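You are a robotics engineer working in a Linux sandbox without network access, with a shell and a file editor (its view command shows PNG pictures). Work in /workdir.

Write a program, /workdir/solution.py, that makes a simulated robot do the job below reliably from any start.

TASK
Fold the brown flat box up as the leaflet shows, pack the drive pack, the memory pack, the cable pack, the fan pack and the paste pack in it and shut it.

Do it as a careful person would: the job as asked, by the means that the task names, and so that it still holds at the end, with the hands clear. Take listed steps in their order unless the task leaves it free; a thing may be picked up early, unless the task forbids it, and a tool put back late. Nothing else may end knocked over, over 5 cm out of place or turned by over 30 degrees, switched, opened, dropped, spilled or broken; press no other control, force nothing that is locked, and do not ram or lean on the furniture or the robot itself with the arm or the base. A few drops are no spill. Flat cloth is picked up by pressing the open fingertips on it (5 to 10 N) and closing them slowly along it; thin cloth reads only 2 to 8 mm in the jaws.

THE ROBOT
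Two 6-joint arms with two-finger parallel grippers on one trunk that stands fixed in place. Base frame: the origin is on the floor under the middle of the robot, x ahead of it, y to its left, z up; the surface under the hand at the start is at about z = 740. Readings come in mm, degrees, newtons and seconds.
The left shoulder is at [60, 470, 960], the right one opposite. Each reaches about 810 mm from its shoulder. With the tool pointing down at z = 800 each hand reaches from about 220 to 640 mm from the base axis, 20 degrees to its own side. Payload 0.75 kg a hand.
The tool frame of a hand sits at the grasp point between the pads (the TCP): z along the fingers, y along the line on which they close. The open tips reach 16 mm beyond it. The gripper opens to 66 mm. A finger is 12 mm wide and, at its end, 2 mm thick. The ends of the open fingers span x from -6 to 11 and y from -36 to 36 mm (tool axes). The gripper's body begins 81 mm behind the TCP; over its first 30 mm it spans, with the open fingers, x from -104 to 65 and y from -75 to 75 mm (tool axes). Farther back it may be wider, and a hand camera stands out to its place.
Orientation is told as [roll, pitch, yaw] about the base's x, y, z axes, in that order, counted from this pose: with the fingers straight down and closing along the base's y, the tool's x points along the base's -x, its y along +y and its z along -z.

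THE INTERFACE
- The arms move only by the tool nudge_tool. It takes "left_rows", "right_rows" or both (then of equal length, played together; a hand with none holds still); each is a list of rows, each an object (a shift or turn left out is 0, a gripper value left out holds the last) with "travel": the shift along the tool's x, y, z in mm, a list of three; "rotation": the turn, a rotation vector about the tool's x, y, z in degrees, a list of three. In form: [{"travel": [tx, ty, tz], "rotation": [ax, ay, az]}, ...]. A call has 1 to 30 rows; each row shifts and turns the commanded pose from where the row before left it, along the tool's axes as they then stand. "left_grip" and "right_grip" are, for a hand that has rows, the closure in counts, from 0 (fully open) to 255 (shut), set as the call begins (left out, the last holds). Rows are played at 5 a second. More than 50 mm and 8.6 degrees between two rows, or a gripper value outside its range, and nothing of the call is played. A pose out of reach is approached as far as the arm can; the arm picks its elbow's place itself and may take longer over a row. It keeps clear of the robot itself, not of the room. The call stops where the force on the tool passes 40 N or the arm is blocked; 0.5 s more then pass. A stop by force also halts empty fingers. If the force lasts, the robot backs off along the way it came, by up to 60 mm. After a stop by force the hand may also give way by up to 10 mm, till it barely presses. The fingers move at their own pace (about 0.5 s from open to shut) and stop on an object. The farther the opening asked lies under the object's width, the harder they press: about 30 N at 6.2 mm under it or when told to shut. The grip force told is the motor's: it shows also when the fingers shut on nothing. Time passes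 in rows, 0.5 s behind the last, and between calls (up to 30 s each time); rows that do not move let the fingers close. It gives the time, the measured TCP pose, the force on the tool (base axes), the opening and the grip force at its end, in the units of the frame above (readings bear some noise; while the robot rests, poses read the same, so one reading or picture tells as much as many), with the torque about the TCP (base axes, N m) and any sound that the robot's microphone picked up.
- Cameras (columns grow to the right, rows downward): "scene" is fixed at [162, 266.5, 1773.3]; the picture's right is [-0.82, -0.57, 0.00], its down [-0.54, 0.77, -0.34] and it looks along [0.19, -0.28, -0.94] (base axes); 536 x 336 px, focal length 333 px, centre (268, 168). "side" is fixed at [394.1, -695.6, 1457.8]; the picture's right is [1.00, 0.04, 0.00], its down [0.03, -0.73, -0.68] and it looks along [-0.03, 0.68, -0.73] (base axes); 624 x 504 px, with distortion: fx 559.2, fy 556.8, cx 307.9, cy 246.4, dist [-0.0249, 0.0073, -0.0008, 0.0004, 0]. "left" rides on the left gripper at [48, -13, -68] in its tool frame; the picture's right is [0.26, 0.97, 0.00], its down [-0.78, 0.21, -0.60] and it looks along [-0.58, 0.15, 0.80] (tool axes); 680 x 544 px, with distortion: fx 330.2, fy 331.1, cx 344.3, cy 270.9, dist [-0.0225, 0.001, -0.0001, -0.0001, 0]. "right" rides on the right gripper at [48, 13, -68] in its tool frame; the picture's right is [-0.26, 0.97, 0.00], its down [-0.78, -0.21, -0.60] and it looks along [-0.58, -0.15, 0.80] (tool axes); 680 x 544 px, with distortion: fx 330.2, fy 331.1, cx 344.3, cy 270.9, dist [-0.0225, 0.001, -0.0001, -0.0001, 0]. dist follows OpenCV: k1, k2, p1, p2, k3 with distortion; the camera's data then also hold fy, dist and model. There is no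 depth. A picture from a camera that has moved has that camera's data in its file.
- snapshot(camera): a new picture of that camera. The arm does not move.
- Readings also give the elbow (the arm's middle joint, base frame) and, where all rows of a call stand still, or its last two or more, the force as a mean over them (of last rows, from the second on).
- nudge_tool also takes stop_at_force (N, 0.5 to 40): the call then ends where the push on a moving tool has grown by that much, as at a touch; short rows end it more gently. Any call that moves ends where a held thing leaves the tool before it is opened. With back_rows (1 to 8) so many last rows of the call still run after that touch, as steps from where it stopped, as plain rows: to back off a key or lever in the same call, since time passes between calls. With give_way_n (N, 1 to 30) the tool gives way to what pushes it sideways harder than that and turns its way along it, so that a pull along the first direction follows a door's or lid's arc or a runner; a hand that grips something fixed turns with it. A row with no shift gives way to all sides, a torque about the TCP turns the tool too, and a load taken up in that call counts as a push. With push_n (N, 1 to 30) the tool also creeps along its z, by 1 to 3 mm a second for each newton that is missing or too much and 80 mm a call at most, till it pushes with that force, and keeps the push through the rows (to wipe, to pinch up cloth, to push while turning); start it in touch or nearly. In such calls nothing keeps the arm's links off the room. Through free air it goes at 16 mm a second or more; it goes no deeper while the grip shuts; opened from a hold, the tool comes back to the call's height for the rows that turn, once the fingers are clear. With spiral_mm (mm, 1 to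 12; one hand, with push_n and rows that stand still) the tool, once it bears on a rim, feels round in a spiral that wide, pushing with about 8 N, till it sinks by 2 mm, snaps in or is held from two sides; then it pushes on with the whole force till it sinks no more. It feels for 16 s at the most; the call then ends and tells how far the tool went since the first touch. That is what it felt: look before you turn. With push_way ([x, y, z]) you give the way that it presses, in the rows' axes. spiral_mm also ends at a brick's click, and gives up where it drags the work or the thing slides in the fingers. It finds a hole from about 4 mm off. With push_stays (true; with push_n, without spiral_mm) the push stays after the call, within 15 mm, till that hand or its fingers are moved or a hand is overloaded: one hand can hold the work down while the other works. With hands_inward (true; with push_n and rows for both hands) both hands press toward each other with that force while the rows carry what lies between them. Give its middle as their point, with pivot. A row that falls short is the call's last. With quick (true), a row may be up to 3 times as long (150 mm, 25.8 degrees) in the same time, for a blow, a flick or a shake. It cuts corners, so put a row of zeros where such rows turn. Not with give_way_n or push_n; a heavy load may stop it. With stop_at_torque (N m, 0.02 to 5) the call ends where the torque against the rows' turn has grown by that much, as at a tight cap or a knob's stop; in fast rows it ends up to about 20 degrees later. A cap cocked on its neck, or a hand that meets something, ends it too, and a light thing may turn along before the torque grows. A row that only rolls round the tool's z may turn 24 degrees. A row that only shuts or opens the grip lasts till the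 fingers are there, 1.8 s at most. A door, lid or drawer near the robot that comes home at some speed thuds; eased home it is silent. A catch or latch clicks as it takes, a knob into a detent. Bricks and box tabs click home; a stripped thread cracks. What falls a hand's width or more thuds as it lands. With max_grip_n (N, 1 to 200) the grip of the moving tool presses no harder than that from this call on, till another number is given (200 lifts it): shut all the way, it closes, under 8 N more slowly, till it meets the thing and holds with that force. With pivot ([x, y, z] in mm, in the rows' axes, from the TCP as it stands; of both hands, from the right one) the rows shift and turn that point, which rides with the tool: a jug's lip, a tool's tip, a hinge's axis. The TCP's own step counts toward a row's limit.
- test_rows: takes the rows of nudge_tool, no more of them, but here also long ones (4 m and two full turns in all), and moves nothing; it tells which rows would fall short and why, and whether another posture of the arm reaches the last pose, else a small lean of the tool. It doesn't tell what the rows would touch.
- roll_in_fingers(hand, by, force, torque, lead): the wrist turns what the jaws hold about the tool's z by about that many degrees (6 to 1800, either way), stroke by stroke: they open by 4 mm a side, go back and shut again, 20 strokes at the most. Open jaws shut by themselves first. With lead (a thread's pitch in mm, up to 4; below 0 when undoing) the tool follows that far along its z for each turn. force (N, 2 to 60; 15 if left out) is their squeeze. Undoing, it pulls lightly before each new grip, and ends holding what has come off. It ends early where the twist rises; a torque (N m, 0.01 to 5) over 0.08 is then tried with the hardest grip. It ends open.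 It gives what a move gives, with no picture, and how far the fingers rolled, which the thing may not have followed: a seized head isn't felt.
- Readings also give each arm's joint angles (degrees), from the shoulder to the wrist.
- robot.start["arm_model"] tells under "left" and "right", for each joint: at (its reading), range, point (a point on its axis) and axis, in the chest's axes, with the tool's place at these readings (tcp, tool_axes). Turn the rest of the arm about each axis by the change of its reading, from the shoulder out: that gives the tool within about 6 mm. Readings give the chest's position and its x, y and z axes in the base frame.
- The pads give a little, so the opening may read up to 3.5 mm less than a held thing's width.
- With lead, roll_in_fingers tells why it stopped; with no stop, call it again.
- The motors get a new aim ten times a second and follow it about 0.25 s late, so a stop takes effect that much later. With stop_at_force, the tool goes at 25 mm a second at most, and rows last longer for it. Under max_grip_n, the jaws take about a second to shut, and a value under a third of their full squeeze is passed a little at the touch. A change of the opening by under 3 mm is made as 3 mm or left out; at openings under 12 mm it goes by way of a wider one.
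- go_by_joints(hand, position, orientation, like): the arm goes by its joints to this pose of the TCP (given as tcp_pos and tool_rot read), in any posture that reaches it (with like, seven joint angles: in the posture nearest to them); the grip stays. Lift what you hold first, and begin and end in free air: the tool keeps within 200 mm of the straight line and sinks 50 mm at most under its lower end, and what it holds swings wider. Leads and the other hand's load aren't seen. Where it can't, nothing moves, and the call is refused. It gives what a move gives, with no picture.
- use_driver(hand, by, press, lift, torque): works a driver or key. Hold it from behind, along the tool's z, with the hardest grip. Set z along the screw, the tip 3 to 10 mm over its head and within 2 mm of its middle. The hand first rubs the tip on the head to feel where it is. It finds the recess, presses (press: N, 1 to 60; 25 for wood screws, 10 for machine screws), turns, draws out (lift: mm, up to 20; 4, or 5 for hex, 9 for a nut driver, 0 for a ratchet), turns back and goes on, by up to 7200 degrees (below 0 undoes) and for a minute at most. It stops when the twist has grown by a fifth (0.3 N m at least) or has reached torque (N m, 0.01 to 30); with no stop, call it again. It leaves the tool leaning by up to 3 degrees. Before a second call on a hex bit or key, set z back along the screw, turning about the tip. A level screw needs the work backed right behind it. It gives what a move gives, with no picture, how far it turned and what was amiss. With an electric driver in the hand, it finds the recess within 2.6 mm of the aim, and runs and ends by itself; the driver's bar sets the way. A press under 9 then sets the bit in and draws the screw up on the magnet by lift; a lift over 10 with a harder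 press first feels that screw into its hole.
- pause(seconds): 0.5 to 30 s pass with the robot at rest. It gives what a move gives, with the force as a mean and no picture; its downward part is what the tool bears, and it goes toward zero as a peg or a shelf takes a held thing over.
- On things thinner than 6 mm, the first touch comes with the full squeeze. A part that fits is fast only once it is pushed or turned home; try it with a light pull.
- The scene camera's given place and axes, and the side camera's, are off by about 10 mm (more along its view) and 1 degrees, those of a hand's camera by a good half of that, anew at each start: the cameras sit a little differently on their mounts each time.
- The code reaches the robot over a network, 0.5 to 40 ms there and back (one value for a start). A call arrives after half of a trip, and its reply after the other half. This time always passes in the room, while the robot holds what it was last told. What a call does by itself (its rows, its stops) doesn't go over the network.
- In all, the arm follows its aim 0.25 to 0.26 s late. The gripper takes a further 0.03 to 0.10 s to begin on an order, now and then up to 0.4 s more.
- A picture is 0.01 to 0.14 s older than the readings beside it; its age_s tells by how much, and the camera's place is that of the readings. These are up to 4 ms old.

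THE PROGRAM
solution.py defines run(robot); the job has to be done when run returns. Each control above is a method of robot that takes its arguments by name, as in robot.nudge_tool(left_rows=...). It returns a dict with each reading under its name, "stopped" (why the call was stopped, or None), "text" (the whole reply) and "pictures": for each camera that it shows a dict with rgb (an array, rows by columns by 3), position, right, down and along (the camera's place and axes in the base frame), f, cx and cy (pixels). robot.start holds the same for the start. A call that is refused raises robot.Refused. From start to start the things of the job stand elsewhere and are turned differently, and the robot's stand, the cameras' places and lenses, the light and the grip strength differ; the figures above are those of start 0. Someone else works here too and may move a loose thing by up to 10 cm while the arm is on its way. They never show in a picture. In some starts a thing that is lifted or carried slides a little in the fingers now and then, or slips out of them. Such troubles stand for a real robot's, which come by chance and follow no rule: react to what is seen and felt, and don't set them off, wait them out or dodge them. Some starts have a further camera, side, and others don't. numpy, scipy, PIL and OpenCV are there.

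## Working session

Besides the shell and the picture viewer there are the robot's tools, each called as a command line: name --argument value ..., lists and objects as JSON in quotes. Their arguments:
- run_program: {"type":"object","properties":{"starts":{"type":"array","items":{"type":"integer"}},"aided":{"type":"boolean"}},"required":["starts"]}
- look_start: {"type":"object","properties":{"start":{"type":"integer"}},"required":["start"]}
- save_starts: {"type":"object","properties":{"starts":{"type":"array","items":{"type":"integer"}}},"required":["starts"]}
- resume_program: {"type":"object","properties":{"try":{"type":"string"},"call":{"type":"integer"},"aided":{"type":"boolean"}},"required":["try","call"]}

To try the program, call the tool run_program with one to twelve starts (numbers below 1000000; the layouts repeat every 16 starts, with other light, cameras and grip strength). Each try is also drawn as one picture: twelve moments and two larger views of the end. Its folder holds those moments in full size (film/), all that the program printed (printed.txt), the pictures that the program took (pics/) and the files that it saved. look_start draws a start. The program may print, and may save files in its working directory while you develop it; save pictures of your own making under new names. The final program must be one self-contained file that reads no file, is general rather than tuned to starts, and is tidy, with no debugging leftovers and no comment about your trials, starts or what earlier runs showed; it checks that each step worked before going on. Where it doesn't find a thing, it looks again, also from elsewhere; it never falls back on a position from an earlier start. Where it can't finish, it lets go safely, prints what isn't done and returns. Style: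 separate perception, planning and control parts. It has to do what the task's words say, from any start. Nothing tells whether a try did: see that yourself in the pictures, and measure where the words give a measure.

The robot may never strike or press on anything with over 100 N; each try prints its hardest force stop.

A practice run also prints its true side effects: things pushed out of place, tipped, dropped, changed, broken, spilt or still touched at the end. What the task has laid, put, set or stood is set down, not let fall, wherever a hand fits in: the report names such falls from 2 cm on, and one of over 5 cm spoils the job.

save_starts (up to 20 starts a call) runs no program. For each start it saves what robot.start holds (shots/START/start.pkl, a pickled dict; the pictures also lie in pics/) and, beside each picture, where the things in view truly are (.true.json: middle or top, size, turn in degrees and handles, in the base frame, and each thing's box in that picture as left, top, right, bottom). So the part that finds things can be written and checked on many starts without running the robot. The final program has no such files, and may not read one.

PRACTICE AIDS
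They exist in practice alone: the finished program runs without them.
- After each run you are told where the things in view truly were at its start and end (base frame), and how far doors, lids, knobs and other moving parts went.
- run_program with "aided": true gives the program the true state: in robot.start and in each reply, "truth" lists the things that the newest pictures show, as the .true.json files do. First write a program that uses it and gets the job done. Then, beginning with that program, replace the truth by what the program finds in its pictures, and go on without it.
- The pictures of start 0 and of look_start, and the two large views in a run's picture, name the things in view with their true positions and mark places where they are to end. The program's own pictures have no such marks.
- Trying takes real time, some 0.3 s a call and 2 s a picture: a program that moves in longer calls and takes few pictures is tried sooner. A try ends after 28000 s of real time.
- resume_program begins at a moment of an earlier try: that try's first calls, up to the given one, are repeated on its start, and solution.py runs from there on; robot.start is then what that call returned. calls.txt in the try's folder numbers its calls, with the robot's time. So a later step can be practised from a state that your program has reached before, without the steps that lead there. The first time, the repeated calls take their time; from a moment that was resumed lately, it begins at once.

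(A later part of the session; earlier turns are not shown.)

```bash
cd /workdir && cat src/c_steps.py
```

```text
# ---- plans for the folding steps

TIPPED = 50.0                     # how far the blank is tipped over a pinned panel
# Tipping it by a finger under its edge: its angle, the hand's tilt, the finger's depth and its push.
REGRIP = [(3.5, 9, 13, 2), (4, 9, 13, 5), (13, 12, 14, 5), (24, 20, 18, 4), (36, 27, 24, 2.5), (TIPPED - 2, 30, 26, 2)]
# A crease springs back to about two thirds of these angles.
OVERFOLD = {"side": 149.0, "front ear": 146.0, "back ear": 160.0, "wing": 156.0}
LEANS = range(-30, 31, 10)


def offsets(name):
    return [along for along in (0, -28, 28, -55, 55) if abs(along) < HALF_WIDTH[kind(name)]]


def working_hands(plans):
    """The hands that may hold while one of these plans is worked."""
    return sorted({other_hand(plan.hand) for plan in plans})


def far_side(scene):
    return "side+" if cos(scene.place[2]) > 0 else "side-"


def plan_tipping(scene, name):
    """Pin this flat side, tip the blank up over it by the edge of its twin, then pinch the twin and set it down."""
    space = Space(scene, without=family(twin(name)))
    pivot = space.hinge(name) @ turn(Z, 180)
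    length = LENGTH[kind(name)]
    span = np.linalg.norm((space.hinge(twin(name)) - pivot)[:3, 3])
    plans = []
    for hand, along, lean, flip in itertools.product(HANDS, offsets(name), range(-20, 21, 10), (1, -1)):
        scoop = Scoop(along, lean, flip)
        poses = [scoop.at(pivot, span + length + 7, 0, above) for above in (75, 0)]
        poses += [scoop.at(pivot, span + length, angle, 0, tilt) for angle, tilt in ((TIPPED - 4, 6), (TIPPED, 30))]
        poses += [scoop.at(pivot @ rigid(X * span), length - 25, 90, above, 0, 0) for above in (0, 70)]
        stiff = abs(np.dot(unit((poses[1][:3, 3] - SHOULDER[hand]) * [1, 1, 0]), pivot[:3, 0]))
        plans.append(Plan(hand, poses, 0.5 * abs(lean) + 0.04 * abs(along) + 15 * stiff, scoop=scoop, span=span))
    plans = space.fitting(plans)
    raised = Space(scene, pivot @ turn(Y, -TIPPED - 4) @ inverse(pivot) @ space.frame, {name: TIPPED + 4})
    points = [apply(pivot, (-22, along, CARD / 2)) for along in offsets(name)]
    spots = [(point, 0.1 * abs(apply(inverse(space.frame), point)[1] - 30)) for point in points]
    return paired(plans, raised.fitting(pressing_plans(working_hands(plans), spots)),
                  lambda plan, hold: 0.15 * abs(apply(inverse(pivot), hold.point)[1] - plan.scoop.along))


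def plan_sweep(scene, name):
    """Fold a side or a wing over with one finger, the other hand pressing beside it."""
    space = Space(scene, without=family(name))
    hinge, length = space.hinge(name), LENGTH[kind(name)]
    plans = []
    for hand, along, lean, flip in itertools.product(HANDS, offsets(name), LEANS, (1, -1)):
        scoop = Scoop(along, lean, flip)
        poses = [scoop.at(hinge, length + beyond, angle, above) for beyond, angle, above in
                 ((6, 0, 75), (6, 0, 0), (0, 45, 0), (-12, 90, 0), (-12, OVERFOLD[kind(name)], 0), (-4, 50, 50))]
        plans.append(Plan(hand, poses, 0.3 * abs(lean) + 0.04 * abs(along), scoop=scoop))
    plans = space.fitting(plans)
    spots = [(apply(hinge, (-depth, along, CARD / 2)), 0.08 * depth) for depth in (65, 90, 115)
             for along in np.linspace(-1, 1, 5) * (75 if kind(name) == "wing" else 60)]
    return paired(plans, Space(scene).fitting(pressing_plans(working_hands(plans), spots)),
                  lambda plan, hold: 0.1 * abs(apply(inverse(hinge), hold.point)[1] - plan.scoop.along))


def plan_ear(scene, name):
    """Sweep an ear inward with the shut fingers, the other hand holding its side."""
    side = PANELS[name][0]
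    space = Space(scene, without=[name, side])
    corner, first = np.sign(SLABS[name].mean(0) * [1, 1, 0]), max(space.angles[name] - 15, min(space.angles[name], 0))
    wanted = space.frame[:3, :3] @ unit(corner * [-1, 1, 0]) * 0.27
    plans = []
    for hand, (lean, way), heading in itertools.product(
            HANDS, [(0, 0)] + list(itertools.product((15, 28), range(0, 360, 30))), range(0, 360, 90)):
        top = np.array([sin(lean) * cos(way), sin(lean) * sin(way), cos(lean)])
        if np.dot(top, wanted) >= 0:
            axes = facing(np.zeros(3), -top, heading + heading_of(space.frame) + 45)[:3, :3]
            start, end = against_ear(space, name, first, axes, 8), against_ear(space, name, 76, axes)
            sweep = [against_ear(space, name, angle, axes) for angle in (50, 100, OVERFOLD[kind(name)])]
            plans.append(Plan(hand, [moved(start, Z * 65), start, *sweep, moved(end, Z * 65)],
                              30 * np.linalg.norm(top[:2] - wanted[:2]), 0.0, axes=axes, first=first))
    plans, whole = space.fitting(plans), Space(scene)
    return paired(plans, whole.fitting(pinching_plans(working_hands(plans), whole, [side, "front"])))


LIFT = 45.0                       # how far the box is lifted for a finger to get under it
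RIDGE = rigid((-3.0, 0.0, 55.0))                  # from the front wall's crease to its top, when it stands
# The inner finger's way: radius and angle about the crease, then about the ridge with the hand's tilt, opening and push.
FRONT_SWEEP = [(88, 22), (88, 45), (88, 70), (90, 90)]
ROLL = [(37, 118, 40, 25, 6), (36, 150, 40, 50, 7), (36, 180, 32, 50, 7), (37, 208, 15, 39, 6), (36, 225, 2, 31, 6)]


def plan_front(scene):
    """Get under the front panels while the other hand lifts the box, raise them and roll them over."""
    space = Space(scene, without=family("front") + ["front ear+", "front ear-"])
    hinge = space.hinge("front")
    plans = []
    for hand, along, lean, flip in itertools.product(HANDS, (0, -25, 25), range(-20, 21, 10), (1, -1)):
        scoop = Scoop(along, lean, flip, -1)
        poses = [scoop.at(hinge, 135, 0, above, 40, 0) for above in (75, 8)] + [scoop.at(hinge, 88, 70, 0, 40, 0)]
        poses += [scoop.at(hinge @ RIDGE, radius, angle, 0, *grip) for radius, angle, *grip, _ in ROLL[1::3]]
        poses += [scoop.at(hinge, 14, 100, above, 0, 12) for above in (0, 70)]
        plans.append(Plan(hand, poses, 0.4 * abs(lean) + 0.05 * abs(along), 20.0, scoop=scoop))
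    plans, whole = space.fitting(plans), Space(scene)
    return paired(plans, whole.fitting(pinching_plans(working_hands(plans), whole, SIDES)),
                  lambda plan, hold: 1.5 * max(0, 87 - scene.angles[twin(hold.wall)]))


TIPPING = {"wing": (45.0, 22.0), "flap": (16.0, 26.0)}     # the tray's tilt, and the angle at which the panel is pinched
PINCH_FOLD = 108.0                # how far it is folded then; the flap is left at that, so that it grips the front wall
BITE = 27.0                       # how far a panel goes in between the fingers


def tipped(space, name, share=1.0):
    """The box's frame when it is tipped over its far edge, so that a wing or the flap leaves the table."""
    if name == "flap":
        reach = FLAP_V + WALL_V + CARD / 2
    else:
        reach = WING_U + max(SIDE_U + CARD / 2, WING_U + LENGTH["wing"] * cos(space.angles[twin(name)]))
    hinge = space.hinge(name)
    return turn(hinge[:3, 1], -share * TIPPING[kind(name)][0], apply(hinge, (-reach, 0, -CARD / 2))) @ space.frame


def pinching_panel(space, name, scoop, angle, share=0.0):
    """The pose that has a wing or the flap in its fingers, folded by this angle, with the box tipped by that share."""
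    hinge = tipped(space, name, share) @ inverse(space.frame) @ space.hinge(name)
    return scoop.at(hinge, LENGTH[kind(name)] - BITE, angle, 0, 90 - angle, 0)


def front_holds(scene, plans, later=lambda pinch: []):
    """The pinches on the front wall that go with these plans, and from which the hand can also take some later poses."""
    whole, bare = Space(scene), Space(scene, without=list(PANELS))
    holds = whole.fitting(pinching_plans(working_hands(plans), whole, ["front"], 20 if scene.packed else 30))
    for hold in holds:
        poses = later(hold.poses[0])
        hold.room = min(hold.room, ROOMY, *(bare.room(hold.hand, pose, 20.0) for pose in poses))
        hold.poses += poses
    return [hold for hold in holds if hold.room > 0]


def plan_lid_panel(scene, name):
    """Pinch a wing or the flap while the other hand tips the tray, set its crease down and fold it over."""
    space, plans = Space(scene, None, {"back": 0, "lid": 0}, without=[name]), []
    for hand, along, lean, flip in itertools.product(HANDS, offsets(name), LEANS, (1, -1)):
        scoop = Scoop(along, lean, flip)
        pinch = pinching_panel(space, name, scoop, TIPPING[kind(name)][1], 1.0)
        poses = [backed(pinch, 65), pinch] + [pinching_panel(space, name, scoop, angle) for angle in (90, PINCH_FOLD)]
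        plans.append(Plan(hand, poses, 0.3 * abs(lean) + 0.04 * abs(along), 20.0, scoop=scoop, start_opening=WIDEST))
    plans, tipping = space.fitting(plans), tipped(space, name) @ inverse(space.frame)
    return paired(plans, front_holds(scene, plans, lambda pinch: [tipping @ pinch]))


# The way of the fingertips on the lid's outer face: the back wall's angle, the lid's, and how far from its crease.
RAISING = [(16, 4, 135), (35, 8, 125), (55, 9, 115), (75, 9, 110), (88, 12, 105)]
CLOSING = RAISING[:4] + [(90, 14, 96), (90, 30, 90), (90, 44, 88)]
AJAR = (90, 64, 85)
TUCKING = [(67, 96), (68, 102), (70, 104), (72, 104), (75, 104), (79, 104)]       # the lid's angle and the flap's
STRADDLE = 45.0                   # the opening that takes the lid's front corner
LID_CREASE = np.array([0.0, WALL_V, 55.0])


def lid_panels(frame, back, lid, flap=0.0):
    return fold(frame, {**dict.fromkeys(CREASES, 0.0), "back": back, "lid": lid, "flap": flap})


def on_lid(frame, axes, back, lid, radius, along=0.0):
    """The pose with the fingertips on the lid's outer face, and the way in which they push it."""
    panel = lid_panels(frame, back, lid)["lid"]
    reach = ((STICK[:4] - TIP) @ axes.T @ panel[:3, 2]).max()
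    return rigid(apply(panel, (along, LID_V + radius, -reach)) - axes @ TIP, axes), panel[:3, 2]


def under_lid(frame, axes, beyond):
    """The pose with the fingertips low over the table, so far beyond the end of the flat lid."""
    return rigid(apply(frame, (0, FLAP_V + beyond, 15)) - axes @ TIP, axes)


def on_flap(lid, flap, radius=25.0):
    """A point on the flap's outer face, in the box's frame."""
    return apply(lid_panels(np.eye(4), 90, lid, flap)["flap"], (0, FLAP_V + radius, 0))


def astride_lid(frame, scoop, lid, point):
    """The pose with one fingertip at this point before the flap and the other on the lid."""
    below = np.dot(LID_CREASE - point, (0, cos(lid), sin(lid))) + CARD / 2
    tilt = math.degrees(math.asin(below / STRADDLE)) - (90 - lid)
    axes = rotation(X * tilt) @ aligned(rotation(Y * scoop.lean) @ -Z, -Y * scoop.flip)
    return frame @ rigid(point + X * scoop.along + Z * 4.5 * abs(sin(scoop.lean)) - axes @ scoop.contact(STRADDLE), axes)


def behind_box(frame, axes, along):
    """The pose with the shut fingertips on the table and the fingers against the back wall."""
    corners = (STICK - TIP) @ axes.T @ frame[:3, :3]
    height = -corners[:, 2].min()
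    reach = -corners[corners[:, 2] + height < 58, 1].min()
    return rigid(apply(frame, (along, WALL_V + reach, height)) - axes @ TIP, axes)


def plan_tuck(scene, plan):
    """How the holding hand takes the lid over from the pushing hand, which then backs the box."""
    frame = scene.frame
    pusher, hand = on_lid(frame, plan.axes, *AJAR)[0], plan.hold.hand
    space, tucks = Space(scene, without=list(PANELS)), []
    for along, lean, flip in itertools.product((0, -25, 25, -45, 45), LEANS, (1, -1)):
        scoop = Scoop(along, lean, flip)
        poses = [astride_lid(frame, scoop, lid, on_flap(lid, flap)) for lid, flap in ((66, 55), (79, 110))]
        poses += [astride_lid(frame, scoop, 91, np.array([0, -WALL_V, 64]))]
        tucks.append(Plan(hand, [plan.hold.poses[-1], *poses], 0.2 * abs(lean) + 0.05 * abs(along), STRADDLE, scoop=scoop))
    tuck = space.best(tucks, balls(plan.hand, pusher, solve(plan.hand, pusher), 0.0)[FINGERS:])
    if tuck is None:
        return None
    stops = []
    for tilt, lean in itertools.product((4, 12), LEANS):
        upright = frame[:3, :3] @ rotation(Y * lean) @ (0, -sin(tilt), -cos(tilt))
        stop = behind_box(frame, aligned(upright, plan.axes[:, 1]), tuck.scoop.along)
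        stops.append(Plan(plan.hand, [pusher, moved(stop, Z * 70), stop], 0.2 * abs(lean) + 0.3 * tilt, 0.0))
    tuck.stop = space.best(stops, tuck.balls[len(tuck.balls) // 4:])
    return tuck.stop and tuck


def behind_lid(frame, axes):
    """The pose in which the shut fingers wait behind the half-raised lid."""
    return moved(on_lid(frame, axes, *RAISING[0])[0], frame[:3, 1] * 45 + Z * 10)


def from_under_lid(frame, pinch):
    """The poses by which a hand that pinches the front wall gets out from under the lid."""
    out = backed(pinch, 45)
    return [out, moved(out, frame[:3, 1] * -70 + Z * 25), moved(out, frame[:3, 1] * -70 + Z * 90)]


def pushing_plans(space, way):
    """The fitting plans for shut fingers that lean toward the tray and follow way(axes)."""
    plans = []
    for hand, tilt, swing, roll in itertools.product(HANDS, (36, 46), range(-45, 46, 15), (0, 90, 180, 270)):
        axes = space.frame[:3, :3] @ rotation(Z * swing) @ aligned((0, -sin(tilt), -cos(tilt)), X) @ rotation(Z * roll)
        plans.append(Plan(hand, way(axes), 0.15 * abs(swing) + 0.3 * (46 - tilt), 0.0, axes=axes))
    return space.fitting(plans)


def plan_raising(scene):
    """One hand gets under the lid while the other tips the tray, and raises it with the back wall."""
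    space = Space(scene, without=family("back"))
    frame, tipping = space.frame, tipped(space, "flap") @ inverse(space.frame)

    def way(axes):
        start = under_lid(frame, axes, 50)
        return [moved(start, Z * 70), start, *(on_lid(frame, axes, *step)[0] for step in RAISING[2::2]), behind_lid(frame, axes)]

    plans = pushing_plans(space, way)
    return paired(plans, front_holds(scene, plans, lambda pinch: [tipping @ pinch]))


def plan_shutting(scene):
    """One hand pushes the lid over while the other, leaning out of its way, holds the tray and then tucks the flap in."""
    space = Space(scene, without=family("back"))
    frame = space.frame
    plans = pushing_plans(space, lambda axes: [behind_lid(frame, axes), on_lid(frame, axes, *CLOSING[4])[0]])
    plans = [plan for plan in plans if space.room(plan.hand, on_lid(frame, plan.axes, *AJAR)[0], 0.0) > 0]
    covered = Space(scene, None, dict(zip(("back", "lid"), CLOSING[-1])), without=set(PANELS) - set(family("back")))
    holds = front_holds(scene, plans, lambda pinch: from_under_lid(frame, pinch))
    for hold in holds:
        hold.room = min(hold.room, *(covered.room(hold.hand, pose, 18.0) for pose in hold.poses[:1] + hold.poses[2:]))
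    holds = [hold for hold in holds if hold.room > 0]
    for _ in range(4):
        plan = paired(plans, holds)
        if plan is None:
            return None
        plan.tuck = plan_tuck(scene, plan)
        if plan.tuck is not None:
            return plan
        plans.remove(plan)
    return None


def box_way(start, end):
    """The moves that take the box from one place to another, bit by bit."""
    change = np.array([end[0] - start[0], end[1] - start[1], wrap(end[2] - start[2])])
    parts = 2 + int(abs(change[2]) // 15)
    return [box_frame(*(start + change * part / parts)) @ inverse(box_frame(*start)) for part in range(parts + 1)]


def plan_carry(scene, place):
    """Take the box by a standing wall and draw it to this place."""
    space, plans = Space(scene), []
    for plan in space.fitting(pinching_plans(HANDS, space, ("side+", "side-", "front"), 22 if scene.packed else 30)):
        way = [move @ plan.poses[0] for move in box_way(scene.place, place)]
        plans.append(Plan(plan.hand, [*way, moved(way[-1], Z * 70)], plan.penalty + ROOMY - plan.room, PINCH, hold=plan))
    return Space(scene, without=list(PANELS)).best(plans)


def plan_slide(scene, place):
    """Press on the floor and draw the box to this place. The fingers grip the card only while nearly upright."""
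    space, start = Space(scene), scene.place
    change = np.array([place[0] - start[0], place[1] - start[1], wrap(place[2] - start[2])])
    frames = box_way(start, place)
    plans = []
    for hand, u, v, lean, heading in itertools.product(HANDS, (0, -35, 35), (0, -30, 30), (0, 12, 20), range(0, 360, 45)):
        point = apply(space.frame, (u, v, CARD + 4.5 * sin(lean)))
        back = rotation(Z * -change[2] / 2) @ unit((SHOULDER[hand] - point) * [1, 1, 0])
        level = np.array([cos(heading), sin(heading), 0])
        if lean == 0 or abs(np.dot(level, back)) > 0.7:
            pose = facing(point, -Z * cos(lean) - level * np.sign(np.dot(level, back)) * sin(lean), heading)
            poses = [moved(pose, Z * 75), *(frame @ pose for frame in frames), moved(frames[-1] @ pose, Z * 75)]
            plans.append(Plan(hand, poses, 0.4 * lean + 0.04 * math.hypot(u, v)))
    fitting = [plan for plan in plans if space.fits(Plan(plan.hand, plan.poses[:2]))]
    return Space(scene, without=list(PANELS)).best(fitting)


# ---- plans for the packs

LOOKING = 105.0                   # from how far above a pack or its slot a hand looks at it


def around_pack(name, lean, flip, cant=0.0):
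    """The tool's pose in a pack's frame with the pack between its fingertips; leaning keeps the pads flat on it."""
    axes = rotation(Y * cant) @ aligned(rotation(X * lean) @ -Z, X * flip)
    height = 9.5 + 3 * abs(sin(lean)) + PACKS[name][0] / 2 * abs(sin(cant))
    return rigid(Z * height - axes @ (TIP - 5 * Z), axes)


def turned_alike(name, frame):
    """The frames in which a pack would lie just the same."""
    return [frame @ turn(Z, yaw) for yaw in range(0, 360, 90 if PACKS[name][0] == PACKS[name][1] else 180)]


def room_in_tray(frame, pose, opening):
    """How far the fingers stay from the tray's walls; outside the tray they have room enough."""
    corners = apply(inverse(frame) @ pose, STICK + np.sign(STICK) * Y * opening / 2)
    if np.abs(corners[0, :2]).max() > 104:
        return ROOMY
    u, v, _ = corners[corners[:, 2] < 56].T
    return min(105 - np.abs(u).max(), v.min() + 80, 88 - v.max())


def plan_setting(space, name, hand, held, targets):
    """Set a held pack down in one of these frames."""
    plans = []
    for frame in (frame for target in targets for frame in turned_alike(name, target)):
        pose = frame @ held
        room = room_in_tray(space.frame, pose, PACKS[name][0] + 6)
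        if room > 0:
            plans.append(Plan(hand, [moved(pose, Z * LOOKING), pose], max(4 - room, 0), None, frame=frame))
    return space.best(plans)


def plan_picking(scene, name, targets, hands=HANDS):
    """Take a pack so that the same hand can set it down in one of these frames."""
    space, plans = Space(scene, without=[name]), []
    for hand, frame, lean, cant, spare in itertools.product(
            hands, turned_alike(name, scene.loose[name]), range(-40, 41, 10), (0, -12, 12), (20, 10)):
        pose = frame @ around_pack(name, lean, 1, cant)
        held = moved(around_pack(name, lean, 1), Z * PACKS[name][0] / 2 * abs(sin(cant)))
        look = moved(pose, Z * LOOKING) @ rigid(X * 20)
        plans.append(Plan(hand, [look, moved(pose, Z * 40), pose], 0.15 * abs(lean) + abs(cant) + 20 - spare,
                          min(PACKS[name][0] + spare, WIDEST), held=held, lean=lean))
    best, settings = None, {}
    for plan in sorted(plans, key=lambda plan: plan.penalty):
        if best is not None and 2 * ROOMY - plan.penalty <= best.worth:
            break
        if space.fits(plan):
            if (plan.hand, plan.lean) not in settings:
                settings[plan.hand, plan.lean] = plan_setting(space, name, plan.hand, plan.held, targets)
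            setting = settings[plan.hand, plan.lean]
            if setting is not None and (best is None or plan.score + setting.score > best.worth):
                best, plan.worth = plan, plan.score + setting.score
    return best


def slots(scene):
    """The frames in which the next pack may be laid: on the box's floor while there is room, then on another pack."""
    piles = {u: [] for u in COLUMNS}
    for name, frame in scene.packed.items():
        piles[min(COLUMNS, key=lambda u: abs(u - frame[0, 3]))].append(PACKS[name][2])
    layer = min(len(pile) for pile in piles.values())
    return [scene.frame @ rigid((u * (1 - 0.1 * layer), 0, CARD + sum(pile))) for u, pile in piles.items() if len(pile) == layer]


def plan_packing(scene, name, frame):
    """Take a pack that lies in this frame into the box."""
    supposed = scene.supposing()
    supposed.loose = {**scene.loose, name: frame}
    return plan_picking(supposed, name, slots(scene))


def footprints(scene, places):
    """Where the box covers the table at these places and on its way between them."""
    flat = np.vstack([apply(pose, SURFACE[name]) for name, pose in scene.panels.items()])
    points = [flat]
    for start, end in zip([scene.place, *places], places):
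        there = box_frame(*start) @ inverse(scene.frame)
        points += [apply(move @ there, flat) for move in box_way(start, end)]
    return cKDTree(np.vstack(points)[:, :2])


def clearance(points, name, frame):
    return points.query(apply(frame, pack_points(name))[:, :2])[0].min()


def free_spots(scene, name, places):
    """Frames on the bare table where a pack is out of the way of the box at these places, the nearest first."""
    box, here = footprints(scene, places), scene.loose[name][:3, 3]
    things, bare = cKDTree(scene.obstacles([name])[:, :2]), cKDTree(scene.bare)
    spots = []
    for hand, x, y in itertools.product(HANDS, range(270, 640, 25), range(0, 560, 25)):
        point = np.array([x, -y * MIRROR[hand], TABLE])
        way = point - SHOULDER[hand]
        frame = box_frame(*point[:2], math.degrees(math.atan2(way[1], way[0])) + 90)
        if 250 < np.linalg.norm(way[:2]) < 600 and clearance(box, name, frame) > 45 and clearance(things, name, frame) > 32:
            around = apply(frame, pack_points(name) * [1.5, 1.3, 0])[:, :2]
            spots.append((np.linalg.norm(point - here) + 1000 * np.mean(bare.query(around)[0] > 6), frame))
    return [frame for _, frame in sorted(spots, key=by_score)]


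# ---- where the box should lie, and what is to be done to it next

HOME = np.array([418.0, -45.0, 7.0])              # here both arms reach all round it, if its lid points to the left
PACKING = np.array([400.0, -5.0, 7.0])            # and here both reach into it


def mirrored(scene, place):
    """A place meant for a box whose lid points to the left, for the box as it really lies."""
    x, y, yaw = place
    return np.array([x, y, yaw] if cos(scene.place[2]) > 0 else [x, -y, 180 - yaw], float)


def crowding(scene, place):
    """How far the box would reach into the leaflet or under the robot's stand at this place."""
    points = np.vstack([apply(pose, EDGES[name][0]) for name, pose in fold(box_frame(*place), scene.angles).items()])
    depth = PLATFORM_X + 12 - points[:, 0].min()
    if scene.leaflet is not None:
        x, y, _ = apply(inverse(scene.leaflet), points).T
        depth = max(depth, np.minimum(x + 6, 216 - np.abs(y)).max())
    return max(depth, 0.0)


def distance_between(first, second):
    return math.hypot(*(first[:2] - second[:2])) + 3 * abs(wrap(first[2] - second[2]))


def choose_place(scene, planners, enough, near, shunned):
    """A place near the given one where the box is clear of the room and these planners all do well."""
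    grid = itertools.product((400, 418, 436), (-120, -95, -70, -45, -20, 5, 30, 55), (-28, -21, -14, -7, 0, 7, 14, 21, 28))
    costs = []
    for place in (mirrored(scene, place) for place in grid):
        if all(distance_between(place, other) > 35 for other in shunned):
            costs.append((0.04 * distance_between(place, near) + 0.5 * crowding(scene, place), place))
    best, best_score = None, -np.inf
    for cost, place in sorted(costs, key=by_score)[:70]:
        if enough - cost <= best_score:
            break
        score = enough - cost
        for planner, angles in planners:
            supposed = scene.supposing(place, angles)
            supposed.loose = {}
            plan = planner(supposed)
            score = min(score, -np.inf if plan is None else plan.worth - cost)
            if score <= best_score:
                break
        else:
            best, best_score = place, score
    return best


def packing_place(scene, names):
    """A place for the box at which the hands can pack all these packs, or else the first of them; or None."""
    planners = [(functools.partial(plan_packing, name=name, frame=scene.loose[name]), {})
                for name in names if name in scene.loose]
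    for wanted in (planners, planners[:1]):
        place = choose_place(scene, wanted, 26.0, mirrored(scene, PACKING), [scene.place])
        if place is not None:
            return place
    return None


def viewing_pose(space, hand, target):
    """A pose from which a hand's camera looks at this point, from the side of its shoulder."""
    plans = []
    for swing, distance, height in itertools.product((0, -22, 22, -44, 44), (190, 235, 150), (165, 210, 260)):
        way = rotation(Z * swing) @ unit((target - SHOULDER[hand]) * [1, 1, 0])
        pose = facing(target - way * distance + Z * height, way * 0.12 - Z, math.degrees(math.atan2(way[1], way[0])))
        plans.append(Plan(hand, [pose], 0.1 * abs(swing) + 0.05 * abs(distance - 190) + 0.06 * (height - 165)))
    best = space.best(plans)
    return parked(hand) if best is None else best.poses[0]


def way_out(hand, pose):
    """Poses by which a hand leaves the box: back along its fingers, then up, as far as it can reach."""
    back = backed(pose, 35)
    poses = [back, moved(back, Z * max(20.0, TABLE + 150 - back[2, 3]))]
    return [pose] + [later for later in poses if solve(hand, later) is not None]


class Step:
    """Something to be done to the box: how it is planned, and the name of the job's method that does it."""

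    def __init__(self, scene, title, planner, action, name=None, enough=16.0, doubtful=None):
        self.title, self.action, self.enough = title, action, enough
        self.arguments = () if name is None else (name,)
        self.planner = lambda scene: planner(scene, *self.arguments)
        self.doubtful = doubtful or self.arguments            # the creases that may stand anyhow afterward
        # What the box is moved for, if it must be: planners with the angles that they meet, their worth, a place.
        self.wishes = [(self.planner, {})], enough + 6, scene.place if enough < 10 else mirrored(scene, HOME)


def next_fold(scene, locked):
    """The next step in folding the box up, by how its panels stand; None when it is ready to be packed."""
    angles, far = scene.angles, far_side(scene)
    if not locked:
        if angles[twin(far)] < 14:
            step = Step(scene, "bending the sides", plan_tipping, "tip", far, 6.0, SIDES)
            step.wishes[0].extend((functools.partial(plan_sweep, name=name), {far: 23, twin(far): 48}) for name in SIDES)
            return step
        for name in (far, twin(far)):
            if angles[name] < 70:
                return Step(scene, "raising " + name, plan_sweep, "sweep", name, 5.0)
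    for name, least in (("front ear+", 62), ("front ear-", 62), ("back ear+", 85), ("back ear-", 85)):
        if angles[name] < least and angles["back"] < 18 and (kind(name) == "back ear" or not locked):
            return Step(scene, "folding " + name, plan_ear, "fold_ear", name, 14.0)
    if not locked:
        return Step(scene, "rolling the front wall", plan_front, "fold_front", doubtful=("front", "front ear+", "front ear-"))
    if angles["back"] < 18:
        for name, least in (("flap", 40), ("wing+", 20), ("wing-", 20)):
            if angles[name] < least:
                return Step(scene, "bending " + name, plan_lid_panel, "fold_lid_panel", name)
            if name != "flap" and angles[name] < 85:
                return Step(scene, "raising " + name, plan_sweep, "sweep", name, 8.0)
        return Step(scene, "raising the lid", plan_raising, "raise_lid", doubtful=("back",))
    return None


def shutting_step(scene):
    return Step(scene, "shutting the lid", plan_shutting, "shut_lid", enough=12.0, doubtful=("back",))


def is_shut(scene):
    """Whether the lid's front edge lies down on the front wall; only the tucked flap keeps it there."""
    return apply(fold(np.eye(4), scene.angles)["lid"], (0, FLAP_V, 0))[2] < 66
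```

```bash
cd /workdir && cat src/c_plan.py src/b_see2.py
```

```text
# ============================================================ planning

PLATFORM_X, PLATFORM_Z = 180.0, 833.0             # the front and top of the robot's stand
STRETCHED = 28.0                                  # the elbow's angle from which on the arm presses well
PINCH = 44.0                                      # the opening with which a hand comes down over a wall
ROOMY = 20.0                                      # more room than this is of no use
# Balls (x, y, z, radius) that cover the gripper's body, and one finger of the shut hand.
BODY_BALLS = np.array([(x, y, z, 6) for x in (-30, 22) for y in (-69, 69) for z in (-86, -104)]
                      + [(52, y, -88, 16) for y in (-13, 13)] + [(-84, 0, -118, 30), (-50, 0, -125, 22)]
                      + [(-8, y, -97, 22) for y in (-40, 0, 40)] + [(0, 0, -145, 38), (0, 0, -195, 38)], float)
FINGER_BALLS = np.array([(4, 1, 11, 5), (3, 3, 0, 8), (2, 6, -16, 12), (-2, 9, -36, 16), (-8, 8, -58, 20)], float)
FINGERS = 2 * len(FINGER_BALLS)
# Corners of the two shut fingers, from their tips back.
STICK = np.array([(x, side * (2 + 0.4 * depth), 16 - depth) for depth in range(0, 60, 8) for side in (1, -1)
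                  for x in (-1 - 0.37 * depth, 9 + 0.21 * depth)])


def balls(hand, pose, joints, opening=WIDEST):
    """Rows of centre and radius for balls round the fingers, the gripper and the forearm."""
    _, _, points = forward(hand, joints)
    finger = FINGER_BALLS + [0, (opening or 0) / 2, 0, 0]
    own = np.vstack([finger, finger * [1, -1, 1, 1], BODY_BALLS])
    forearm = [(*(points[3] + share * (points[2] - points[3])), 36) for share in (0.2, 0.4, 0.6, 0.8)]
    return np.vstack([np.column_stack([apply(pose, own[:, :3]), own[:, 3]]), forearm])


def gap(first, second):
    return (cdist(first[:, :3], second[:, :3]) - first[:, 3:] - second[:, 3]).min()


def other_hand(hand):
    return HANDS[hand == "left"]


def tool_pose(point, along, across, at=TIP):
    """The pose with the tool's point `at` on `point`, its fingers pointing `along` and closing `across`."""
    axes = aligned(along, np.asarray(across, float))
    return rigid(np.asarray(point, float) - axes @ at, axes)


def facing(point, along, heading):
    """The pose with the fingertips at `point` and the hand's camera looking toward a compass heading."""
    return tool_pose(point, along, (-sin(heading), cos(heading), 0))


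def moved(pose, shift):
    return rigid(shift) @ pose


def backed(pose, distance):
    """The pose drawn back along the fingers."""
    return pose @ rigid((0, 0, -distance))


def parked(hand):
    side = -MIRROR[hand]
    return facing((290, 400 * side, TABLE + 230), -Z, -50 * side)


def joint_path(hand, start, end, count):
    """Poses on the way with the joints turning evenly, lifted to be no lower than the straight line."""
    first, last = solve(hand, start), solve(hand, end)
    poses = []
    for share in np.arange(1, count) / count:
        pose = forward(hand, first + share * (last - first))[0]
        lifted = moved(pose, Z * max(0.0, start[2, 3] + share * (end[2, 3] - start[2, 3]) - pose[2, 3]))
        poses.append(pose if solve(hand, lifted) is None else lifted)
    return poses + [end]


class Plan:
    """Poses that a hand is to pass through, how much they are disliked, and the choices that led to them."""

    def __init__(self, hand, poses, penalty=0.0, opening=WIDEST, **choices):
        self.hand, self.poses, self.penalty, self.opening = hand, poses, penalty, opening
        self.room = None
        vars(self).update(choices)

    @property
    def score(self):
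        return self.room - self.penalty

    def balls(self):
        return np.vstack([balls(self.hand, pose, solve(self.hand, pose), self.opening) for pose in self.poses])


def required(plan):
    if plan is None:
        raise Failed("there is no room for the hands")
    return plan


class Space:
    """Where the hands may be: within reach, and clear of the table, the stand, standing things and each other."""

    def __init__(self, scene, frame=None, angles=None, without=()):
        self.scene = scene
        self.frame = scene.frame if frame is None else frame
        self.angles = {**scene.angles, **(angles or {})}
        self.panels = fold(self.frame, self.angles)
        points = np.vstack([apply(self.panels[name], SURFACE[name]) for name in PANELS if name not in without]
                           + [scene.obstacles(without)])
        points = points[points[:, 2] > TABLE + 9]
        self.things = cKDTree(points) if len(points) else None

    def hinge(self, name):
        return hinge_frame(self.panels[PANELS[name][0]], name)

    def room(self, hand, pose, opening=WIDEST, other=None):
        """The least margin (about mm) that this pose leaves; with no opening given, the fingers may touch things."""
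        joints = solve(hand, pose)
        if joints is None:
            return -100.0
        readings = joints - self.scene.joint_errors(hand)
        margin = 2 * min((readings - JOINT_RANGE[0]).min(), (JOINT_RANGE[1] - readings).min())
        margin = min(margin, 0.8 * (joints[2] - STRETCHED))
        if margin < 0:
            return margin
        own = balls(hand, pose, joints, opening)
        if hand in self.scene.carried:
            own = np.vstack([own, [*apply(pose, TIP), 50]])
        table = (own[FINGERS:, 2] - own[FINGERS:, 3]).min() - TABLE - 4
        stand = (np.maximum(own[:, 0] - PLATFORM_X, own[:, 2] - PLATFORM_Z) - own[:, 3]).min() - 16
        margin = min(margin, 3 * table, stand)
        if self.things is not None:
            checked = own[FINGERS:] if opening is None else own
            margin = min(margin, 2 * ((self.things.query(checked[:, :3])[0] - checked[:, 3]).min() - 3))
        return margin if other is None else min(margin, gap(own, other) - 20)

    def fits(self, plan, other=None):
        plan.room = ROOMY
        for pose in plan.poses:
            plan.room = min(plan.room, self.room(plan.hand, pose, plan.opening, other))
            if plan.room < 0:
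                return False
        wrists = np.array([solve(plan.hand, pose)[3:] for pose in plan.poses])
        return np.abs(np.diff(wrists, axis=0)).max(initial=0) < 120

    def best(self, plans, other=None):
        """The plan with the most room for its penalty, or None if none fits."""
        best = None
        for plan in sorted(plans, key=lambda plan: plan.penalty):
            if best is not None and ROOMY - plan.penalty <= best.score:
                break
            if self.fits(plan, other) and (best is None or plan.score > best.score):
                best = plan
        return best

    def fitting(self, plans):
        return sorted(filter(self.fits, plans), key=lambda plan: -plan.score)

    def route(self, starts, ends, openings):
        """Stages {hand: pose} by which the hands get to their ends through free air."""
        def lifted(poses, height):
            raised = {hand: moved(pose, Z * max(0.0, TABLE + height - pose[2, 3])) for hand, pose in poses.items()}
            return {hand: pose if self.room(hand, pose) > 0 else poses[hand] for hand, pose in raised.items()}

        def least_room(stages):
            here, least = dict(starts), ROOMY
            for stage in stages:
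                paths = {hand: joint_path(hand, here[hand], stage.get(hand, here[hand]), 8) for hand in HANDS}
                for i in range(1, 7):
                    own = {hand: balls(hand, paths[hand][i], solve(hand, paths[hand][i]), openings[hand]) for hand in HANDS}
                    least = min(least, *(self.room(hand, paths[hand][i], openings[hand], own[other_hand(hand)])
                                         for hand in stage))
                here.update(stage)
            return least

        moving = {hand: starts[hand] for hand in ends}
        routes = [[ends]] + [[lifted(moving, height), lifted(ends, height), ends] for height in (150, 220, 300)]
        halfway = {hand: joint_path(hand, starts[hand], ends[hand], 2)[0] for hand in ends}
        routes += [[lifted(moving, height), lifted(halfway, height + 60), ends] for height in (160, 230)]
        home = {hand: parked(hand) for hand in ends}
        for height in (150, 260):
            routes += [[lifted(moving, height), home, lifted(ends, height), ends]]
        rooms = []
        for stages in routes:
            rooms.append(least_room(stages))
            if rooms[-1] >= 6:
                break
        return routes[int(np.argmax(rooms))]


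def paired(plans, holds, cost=lambda plan, hold: 0.0):
    """The best of these fitting plans beside which the other hand can take one of the fitting holds."""
    best, best_score = None, -np.inf
    for plan, hold in itertools.product(plans, holds):
        penalty = plan.penalty + hold.penalty + cost(plan, hold)
        if hold.hand != plan.hand and plan.room + hold.room - penalty > best_score:
            room = gap(plan.balls, hold.balls) - 20
            score = min(plan.room, room) + min(hold.room, room) - penalty
            if room > 0 and score > best_score:
                best, best_score = (plan, hold), score
    if best is None:
        return None
    best[0].hold, best[0].worth = best[1], best_score
    return best[0]


def pressing_plans(hands, spots):
    """Ways to press the shut fingers on one of these (point, penalty), leaning back toward the shoulder."""
    plans = []
    for hand, (point, penalty), lean, swing, roll in itertools.product(
            hands, spots, (12, 25, 37, 48), (0, -25, 25, -50, 50), (0, 90, 180, 270)):
        way = rotation(Z * swing) @ unit((point - SHOULDER[hand]) * [1, 1, 0])
        axes = aligned(way * sin(lean) - Z * cos(lean), np.cross(Z, way)) @ rotation(Z * roll)
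        pose = rigid(point - Z * ((STICK - TIP) @ axes[2]).min() - axes @ TIP, axes)
        plans.append(Plan(hand, [pose, moved(pose, Z * 75)], penalty + 0.15 * lean + 0.03 * abs(swing), 0.0,
                          wall=None, point=point))
    return plans


def pinching_plans(hands, space, walls, bite=30.0):
    """Ways to take one of these walls between the fingers, if it stands."""
    plans = []
    for hand, wall, along, lean, flip in itertools.product(hands, walls, (0, -25, 25, -50, 50, -62, 62), range(-45, 46, 15), (1, -1)):
        if space.angles[wall] > 62 and abs(along) < HALF_WIDTH[kind(wall)] - 10:
            axes = aligned(rotation(Z * lean) @ -X, Z * flip)
            upright = space.hinge(wall) @ (rigid(X * -3.3) @ turn(Y, -90) if wall == "front" else turn(Y, -87))
            pose = upright @ rigid((LENGTH[kind(wall)] - bite + 5 * abs(sin(lean)), along, 0) - axes @ TIP, axes)
            plans.append(Plan(hand, [pose, moved(pose, Z * 70)], 0.08 * abs(lean) + 0.03 * abs(along), PINCH,
                              wall=wall, point=apply(pose, TIP)))
    return plans


def hinge_frame(parent_pose, name):
    """A frame amid a panel's crease: x leads into the flat panel, y along the crease, z off its inner face."""
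    _, point, way, _ = PANELS[name]
    return parent_pose @ rigid((*point, CARD / 2), np.column_stack([(*way, 0), np.cross(Z, (*way, 0)), Z]))


def hinge_force(hinge, angle, inward=0.0, onward=0.0):
    """A force toward the crease and one that folds the panel on, in the base frame."""
    return hinge[:3, :3] @ rotation(Y * -angle) @ [-inward, 0, onward]


class Scoop:
    """One finger, the outer (1) or the inner (-1), set to work on a panel whose crease is level."""

    def __init__(self, along, lean, flip, finger=1):
        self.along, self.lean, self.flip, self.finger = along, lean, flip, finger

    def contact(self, opening=WIDEST):
        return TIP + Y * self.flip * self.finger * opening / 2

    def at(self, hinge, radius, angle, above=0.0, tilt=6.0, opening=WIDEST):
        """The fingertip so far from the crease, where the panel lies when folded by this angle."""
        axes = rotation(Y * tilt) @ aligned(rotation(X * self.lean) @ -Z, X * self.flip)
        height = radius * sin(angle) + above + 4.5 * abs(sin(self.lean)) - CARD / 2
        return hinge @ rigid((radius * cos(angle), self.along, height) - axes @ self.contact(opening), axes)


def against_ear(space, name, angle, axes, clear=0.0):
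    """The pose in which the shut fingers, coming from above, just touch an ear that is folded by this angle."""
    ear = hinge_frame(space.panels[PANELS[name][0]], name) @ turn(Y, -angle)
    up = ear[:3, 1] * np.sign(ear[2, 1])
    tip = ear[:3, 3] + 42 * ear[:3, 0]
    tip += up * (TABLE + 13 - tip[2]) / up[2]
    corners = (STICK - TIP) @ axes.T
    reach = (corners[corners[:, 2] < 44] @ ear[:3, 2]).max()
    return rigid(tip - unit(ear[:3, 2] * [1, 1, 0]) * (reach + CARD / 2 + clear) - axes @ TIP, axes)


# ---- finding things on the table

# How far red and blue stand over green in each thing, as logarithms beside the table's: the two ends of a range.
HUES = {"table": ((0, 0), (-0.03, 0.03)), "card": ((0.37, -0.38), (0.41, -0.44)), "paste": ((0.19, -0.11), (0.23, -0.15)),
        "drive": ((-0.12, 0.26), (-0.4, 0.45)), "memory": ((-0.36, -0.24), (-0.4, -0.65)),
        "cable": ((0.37, -0.58), (0.42, -1.7)), "fan": ((0.9, 0.15), (1.1, -0.3))}
SHINE = {"drive": 0.9, "memory": 0.8, "cable": 1.3, "fan": 1.1, "paste": 1.4}     # their brightness beside the table's
WORKTOP = box_frame(480, 0, 0), 330, 670          # the middle and half the size of the part of the table that is searched


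def hue_distance(hue, name):
    start, end = np.array(HUES[name], np.float32)
    share = np.clip((hue - start) @ (end - start) / np.sum((end - start) ** 2), 0, 1)
    return np.linalg.norm(hue - start - share[..., None] * (end - start), axis=-1)


class Chart:
    """A picture laid out flat on a grid in the xy plane of a frame."""

    def __init__(self, scene, picture, frame, half_x, half_y, cell):
        self.frame, self.cell, self.table_hue = frame, cell, scene.table_hue.get(picture.name)
        self.grid = np.stack(np.meshgrid(np.arange(-half_x, half_x, cell), np.arange(-half_y, half_y, cell), [0.0]), -1)[:, :, 0]
        self.pixels = picture.project(scene.camera(picture), apply(frame, self.grid)).astype(np.float32)
        self.hue, self.brightness = self.lay_out(picture.hue), self.lay_out(picture.brightness)
        self.lit = self.brightness > 0.3 * np.percentile(picture.brightness, 75)

    def lay_out(self, image):
        return cv2.remap(image.astype(np.float32), self.pixels, None, cv2.INTER_LINEAR)

    def like(self, *names):
        """1 where the hue is that of one of these things, 0 where it is that of another or too dark to tell."""
        distances = {name: hue_distance(self.hue - self.table_hue, name) for name in HUES}
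        own = np.min([distances.pop(name) for name in names], axis=0)
        other = np.min(list(distances.values()), axis=0)
        return np.clip((other / (other + own + 1e-6) - 0.3) / 0.4, 0, 1) * self.lit

    def shining(self, name, ground):
        """Like the top of a pack, in hue and in brightness beside the ground around it."""
        window = (int(110 / self.cell),) * 2
        usual = (cv2.blur(self.brightness * ground, window) + 0.1) / (cv2.blur(ground, window) + 0.001)
        return self.like(name) * np.clip((self.brightness / usual / SHINE[name] - 0.45) / 0.3, 0, 1)

    def patch(self, reach, yaw):
        """The coordinates, in a thing's own turned frame, of the cells round its middle."""
        steps = np.arange(-int(reach / self.cell), int(reach / self.cell) + 1) * self.cell
        x, y = np.meshgrid(steps, steps)
        return x * cos(yaw) + y * sin(yaw), y * cos(yaw) - x * sin(yaw)

    def band(self, distance, low, high):
        """A stencil of the cells whose distance lies between these two."""
        return np.clip(0.5 + np.minimum(distance - low, high - distance) / self.cell, 0, 1)

    def best(self, terms, yaws):
        """Where, and turned how, the means of some layers under their stencils add up to most: that sum and the frame."""
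        best = (-np.inf, None)
        for yaw in yaws:
            total = sum(cv2.filter2D(layer.astype(np.float32), -1, (stencil / np.abs(stencil).sum()).astype(np.float32),
                                     borderType=cv2.BORDER_CONSTANT) for layer, stencil in terms(yaw))
            at = np.unravel_index(total.argmax(), total.shape)
            if total[at] > best[0]:
                best = (float(total[at]), self.frame @ rigid(self.grid[at], rotation(Z * yaw)))
        return best


def place_of(frame):
    return np.array([*frame[:2, 3], heading_of(frame)])


def search_box(scene, picture, yaws):
    """The best match anywhere on the table for the box as it is believed to be folded: its score and its place."""
    chart, eye = Chart(scene, picture, *WORKTOP, 4.0), scene.camera(picture)[:3, 3]
    warmth = chart.lay_out(picture.warmth)
    middle = chart.lit & (np.abs(chart.grid[..., 0] + 40) < 140) & (np.abs(chart.grid[..., 1]) < 500)
    table, card = scene.tones.get(picture.name) or np.percentile(warmth[middle], (20, 80))
    score = np.where(chart.lit, (warmth - table) / (card - table), 0.5)
    votes = (np.abs(score - 1) < 0.3).astype(np.float32) - (score < 0.3)

    def terms(yaw):
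        mask = np.zeros((201, 201), np.uint8)
        for corners in scene.solids(box_frame(*scene.place[:2], yaw)):
            shadow = eye + (corners - eye) * (eye[2] - TABLE) / (eye[2] - corners[:, 2:])
            cells = (shadow[:, :2] - scene.place[:2]) / chart.cell + 100
            cv2.fillConvexPoly(mask, cv2.convexHull(np.round(cells).astype(np.int32)), 1)
        return [(votes, 2.0 * mask - cv2.dilate(mask, np.ones((11, 11), np.uint8)))]

    score, frame = chart.best(terms, yaws)
    return score, place_of(frame)


SWING = {"side": (0, 112), "front ear": (-70, 112), "back ear": (-70, 112), "wing": (0, 120), "flap": (0, 112)}
# Rough shapes that the front wall and the lid may have.
SHAPES = {"front": [{"front": front, "ridge": ridge, "inner": inner} for front in range(0, 91, 10)
                    for ridge, inner in ((0, 0), (30, 65), (55, 54), (79, 101))],
          "back": [{"back": back, "lid": lid, "flap": 62} for back in range(0, 91, 9) for lid in range(0, 82, 9)] + [SHUT]}
LOST = 0.05                       # with a greater misfit the box isn't where or how it is believed to be


def refit(scene, pictures, screens=()):
    for picture in pictures:
        scene.fit(picture, screens)


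def reach_of(scene, name):
    """Solids round all the places where a crease may bring its panels."""
    shapes = SHAPES[name][::7] if name in SHAPES else [{name: angle} for angle in np.linspace(*SWING[kind(name)], 5)]
    swept = np.concatenate([np.vstack([apply(poses[kin], SLABS[kin]) for kin in family(name)])
                            for poses in (fold(scene.frame, {**scene.angles, **shape}) for shape in shapes)])
    corners = swept[ConvexHull(swept).vertices]
    return corners + 6 * unit(corners - corners.mean(0))


def read_crease(scene, pictures, name):
    """Set a crease's angle to the one at which its panel's edges show best; the expected angle is favoured."""
    index = scene.ANGLE[name]
    expected, spread = scene.mean[index], max(math.sqrt(scene.covariance[index, index]), 3.0)
    angles = np.arange(*SWING[kind(name)], 2.0)
    marks = [scene.edge_marks(pictures, [name], {name: angle}).sum() for angle in angles]
    marks = np.convolve(marks, [0.25, 0.5, 0.25], "same") - np.minimum(0.5 * ((angles - expected) / spread) ** 2, 5)
    near = angles[(marks > marks.max() - 1.5) & (np.abs(angles - angles[marks.argmax()]) < 12)]
    scene.expect_angle(name, near.mean(), max(near.std(), 1.5))


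def read_shape(scene, pictures, root):
    """Set the creases of the front wall or the lid to the shape that fits the pictures best."""
    trials = [scene.supposing()]
    for number in np.argsort(-scene.agreement(pictures, SHAPES[root]))[:3]:
        trials.append(scene.supposing())
        for name, angle in SHAPES[root][number].items():
            trials[-1].expect_angle(name, angle, 6)
    for trial in trials:
        refit(trial, pictures)
    marks = np.array([trial.edge_marks(pictures).sum() + 0.1 * trial.agreement(pictures)[0] for trial in trials])
    best = trials[(marks + [8, 0, 0, 0]).argmax()]
    scene.mean, scene.covariance = best.mean, best.covariance


def fits_pictures(scene, pictures, names=PANELS):
    marks = scene.edge_marks(pictures, names)
    return scene.misfit(pictures, names) < LOST and marks.sum() > 0.1 * (len(marks) - 30)


def make_out(scene, pictures, doubtful):
    """Find the box's place and read these creases in the pictures, the scene camera's first; tells if all fits."""
    sure = [name for name in PANELS if not any(name in family(crease) for crease in doubtful)]
    scene.expect_place()
    refit(scene, pictures[::-1], [reach_of(scene, name) for name in doubtful])
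    if not fits_pictures(scene, pictures, sure):
        scene.expect_place(search_box(scene, pictures[0], scene.place[2] + np.arange(-60, 61, 3))[1], 10.0, 3.0)
        refit(scene, pictures, [reach_of(scene, name) for name in doubtful])
    for name in CREASES:
        if name in SHAPES and name in doubtful:
            read_shape(scene, pictures, name)
        elif name in doubtful or PANELS[name][0] in set(SIDES) & set(doubtful):
            read_crease(scene, pictures, name)
    refit(scene, pictures)
    return fits_pictures(scene, pictures)


def search_leaflet(scene, picture):
    """The best match for the leaflet's white foot: its score and its frame."""
    chart = Chart(scene, picture, box_frame(670, 0, 0), 190, 480, 4.0)
    paper = chart.like("paste") * (chart.brightness > 0.6 * np.percentile(chart.brightness, 60))

    def terms(yaw):
        x, y = chart.patch(250, yaw)
        outside = np.maximum(-x, np.abs(y) - 210)
        return [(paper, chart.band(outside, -12, 0) * (x < 24) - chart.band(outside, 0, 12) * (x < 0))]

    return chart.best(terms, range(-24, 25, 2))


def match_pack(scene, picture, name, frame, half, cell, yaws):
    """The best match for a pack that stands on the xy plane of a frame: its score and its frame."""
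    width, length, height = PACKS[name]
    chart = Chart(scene, picture, frame @ rigid(Z * height), *half, cell)
    ground = chart.like("table", "card")
    top = chart.shining(name, ground)
    if name == "paste" and scene.leaflet is not None:
        on_leaflet = apply(inverse(scene.leaflet) @ chart.frame, chart.grid)
        top *= (on_leaflet[..., 0] < -12) | (np.abs(on_leaflet[..., 1]) > 290)

    def terms(yaw):
        x, y = chart.patch(math.hypot(width, length) / 2 + 20, yaw)
        outside = np.maximum(np.abs(x) - width / 2, np.abs(y) - length / 2)
        return [(top, chart.band(outside, -8, 0)), (-top, chart.band(outside, 0, 7)),
                (0.4 * (ground - 1), chart.band(outside, 7, 16))]

    score, found = chart.best(terms, yaws)
    return score, found @ rigid(Z * -height)


def search_pack(scene, picture, name):
    return match_pack(scene, picture, name, WORKTOP[0], WORKTOP[1:], 3.0, range(0, 180, 10))


def locate_pack(scene, picture, name, near, reach):
    """Look for a pack within this reach of a frame, and measure it: the match's score and the pack's frame."""
    _, rough = match_pack(scene, picture, name, near, (reach + 60,) * 2, 2.5, range(-90, 90, 8))
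    return match_pack(scene, picture, name, rough, (75, 75), 1.0, np.arange(-6, 7, 1.5))


def bare_table(scene, pictures):
    """The points of the table on which nothing lies."""
    blue = seen = 0
    for picture in pictures:
        chart = Chart(scene, picture, *WORKTOP, 6.0)
        blue = blue + np.maximum(chart.like("table"), (chart.brightness > 235) & (chart.hue[..., 0] < -0.03))
        seen = seen + chart.lit
    return apply(chart.frame, chart.grid[blue > 0.55 * seen + 0.1])[:, :2]
```

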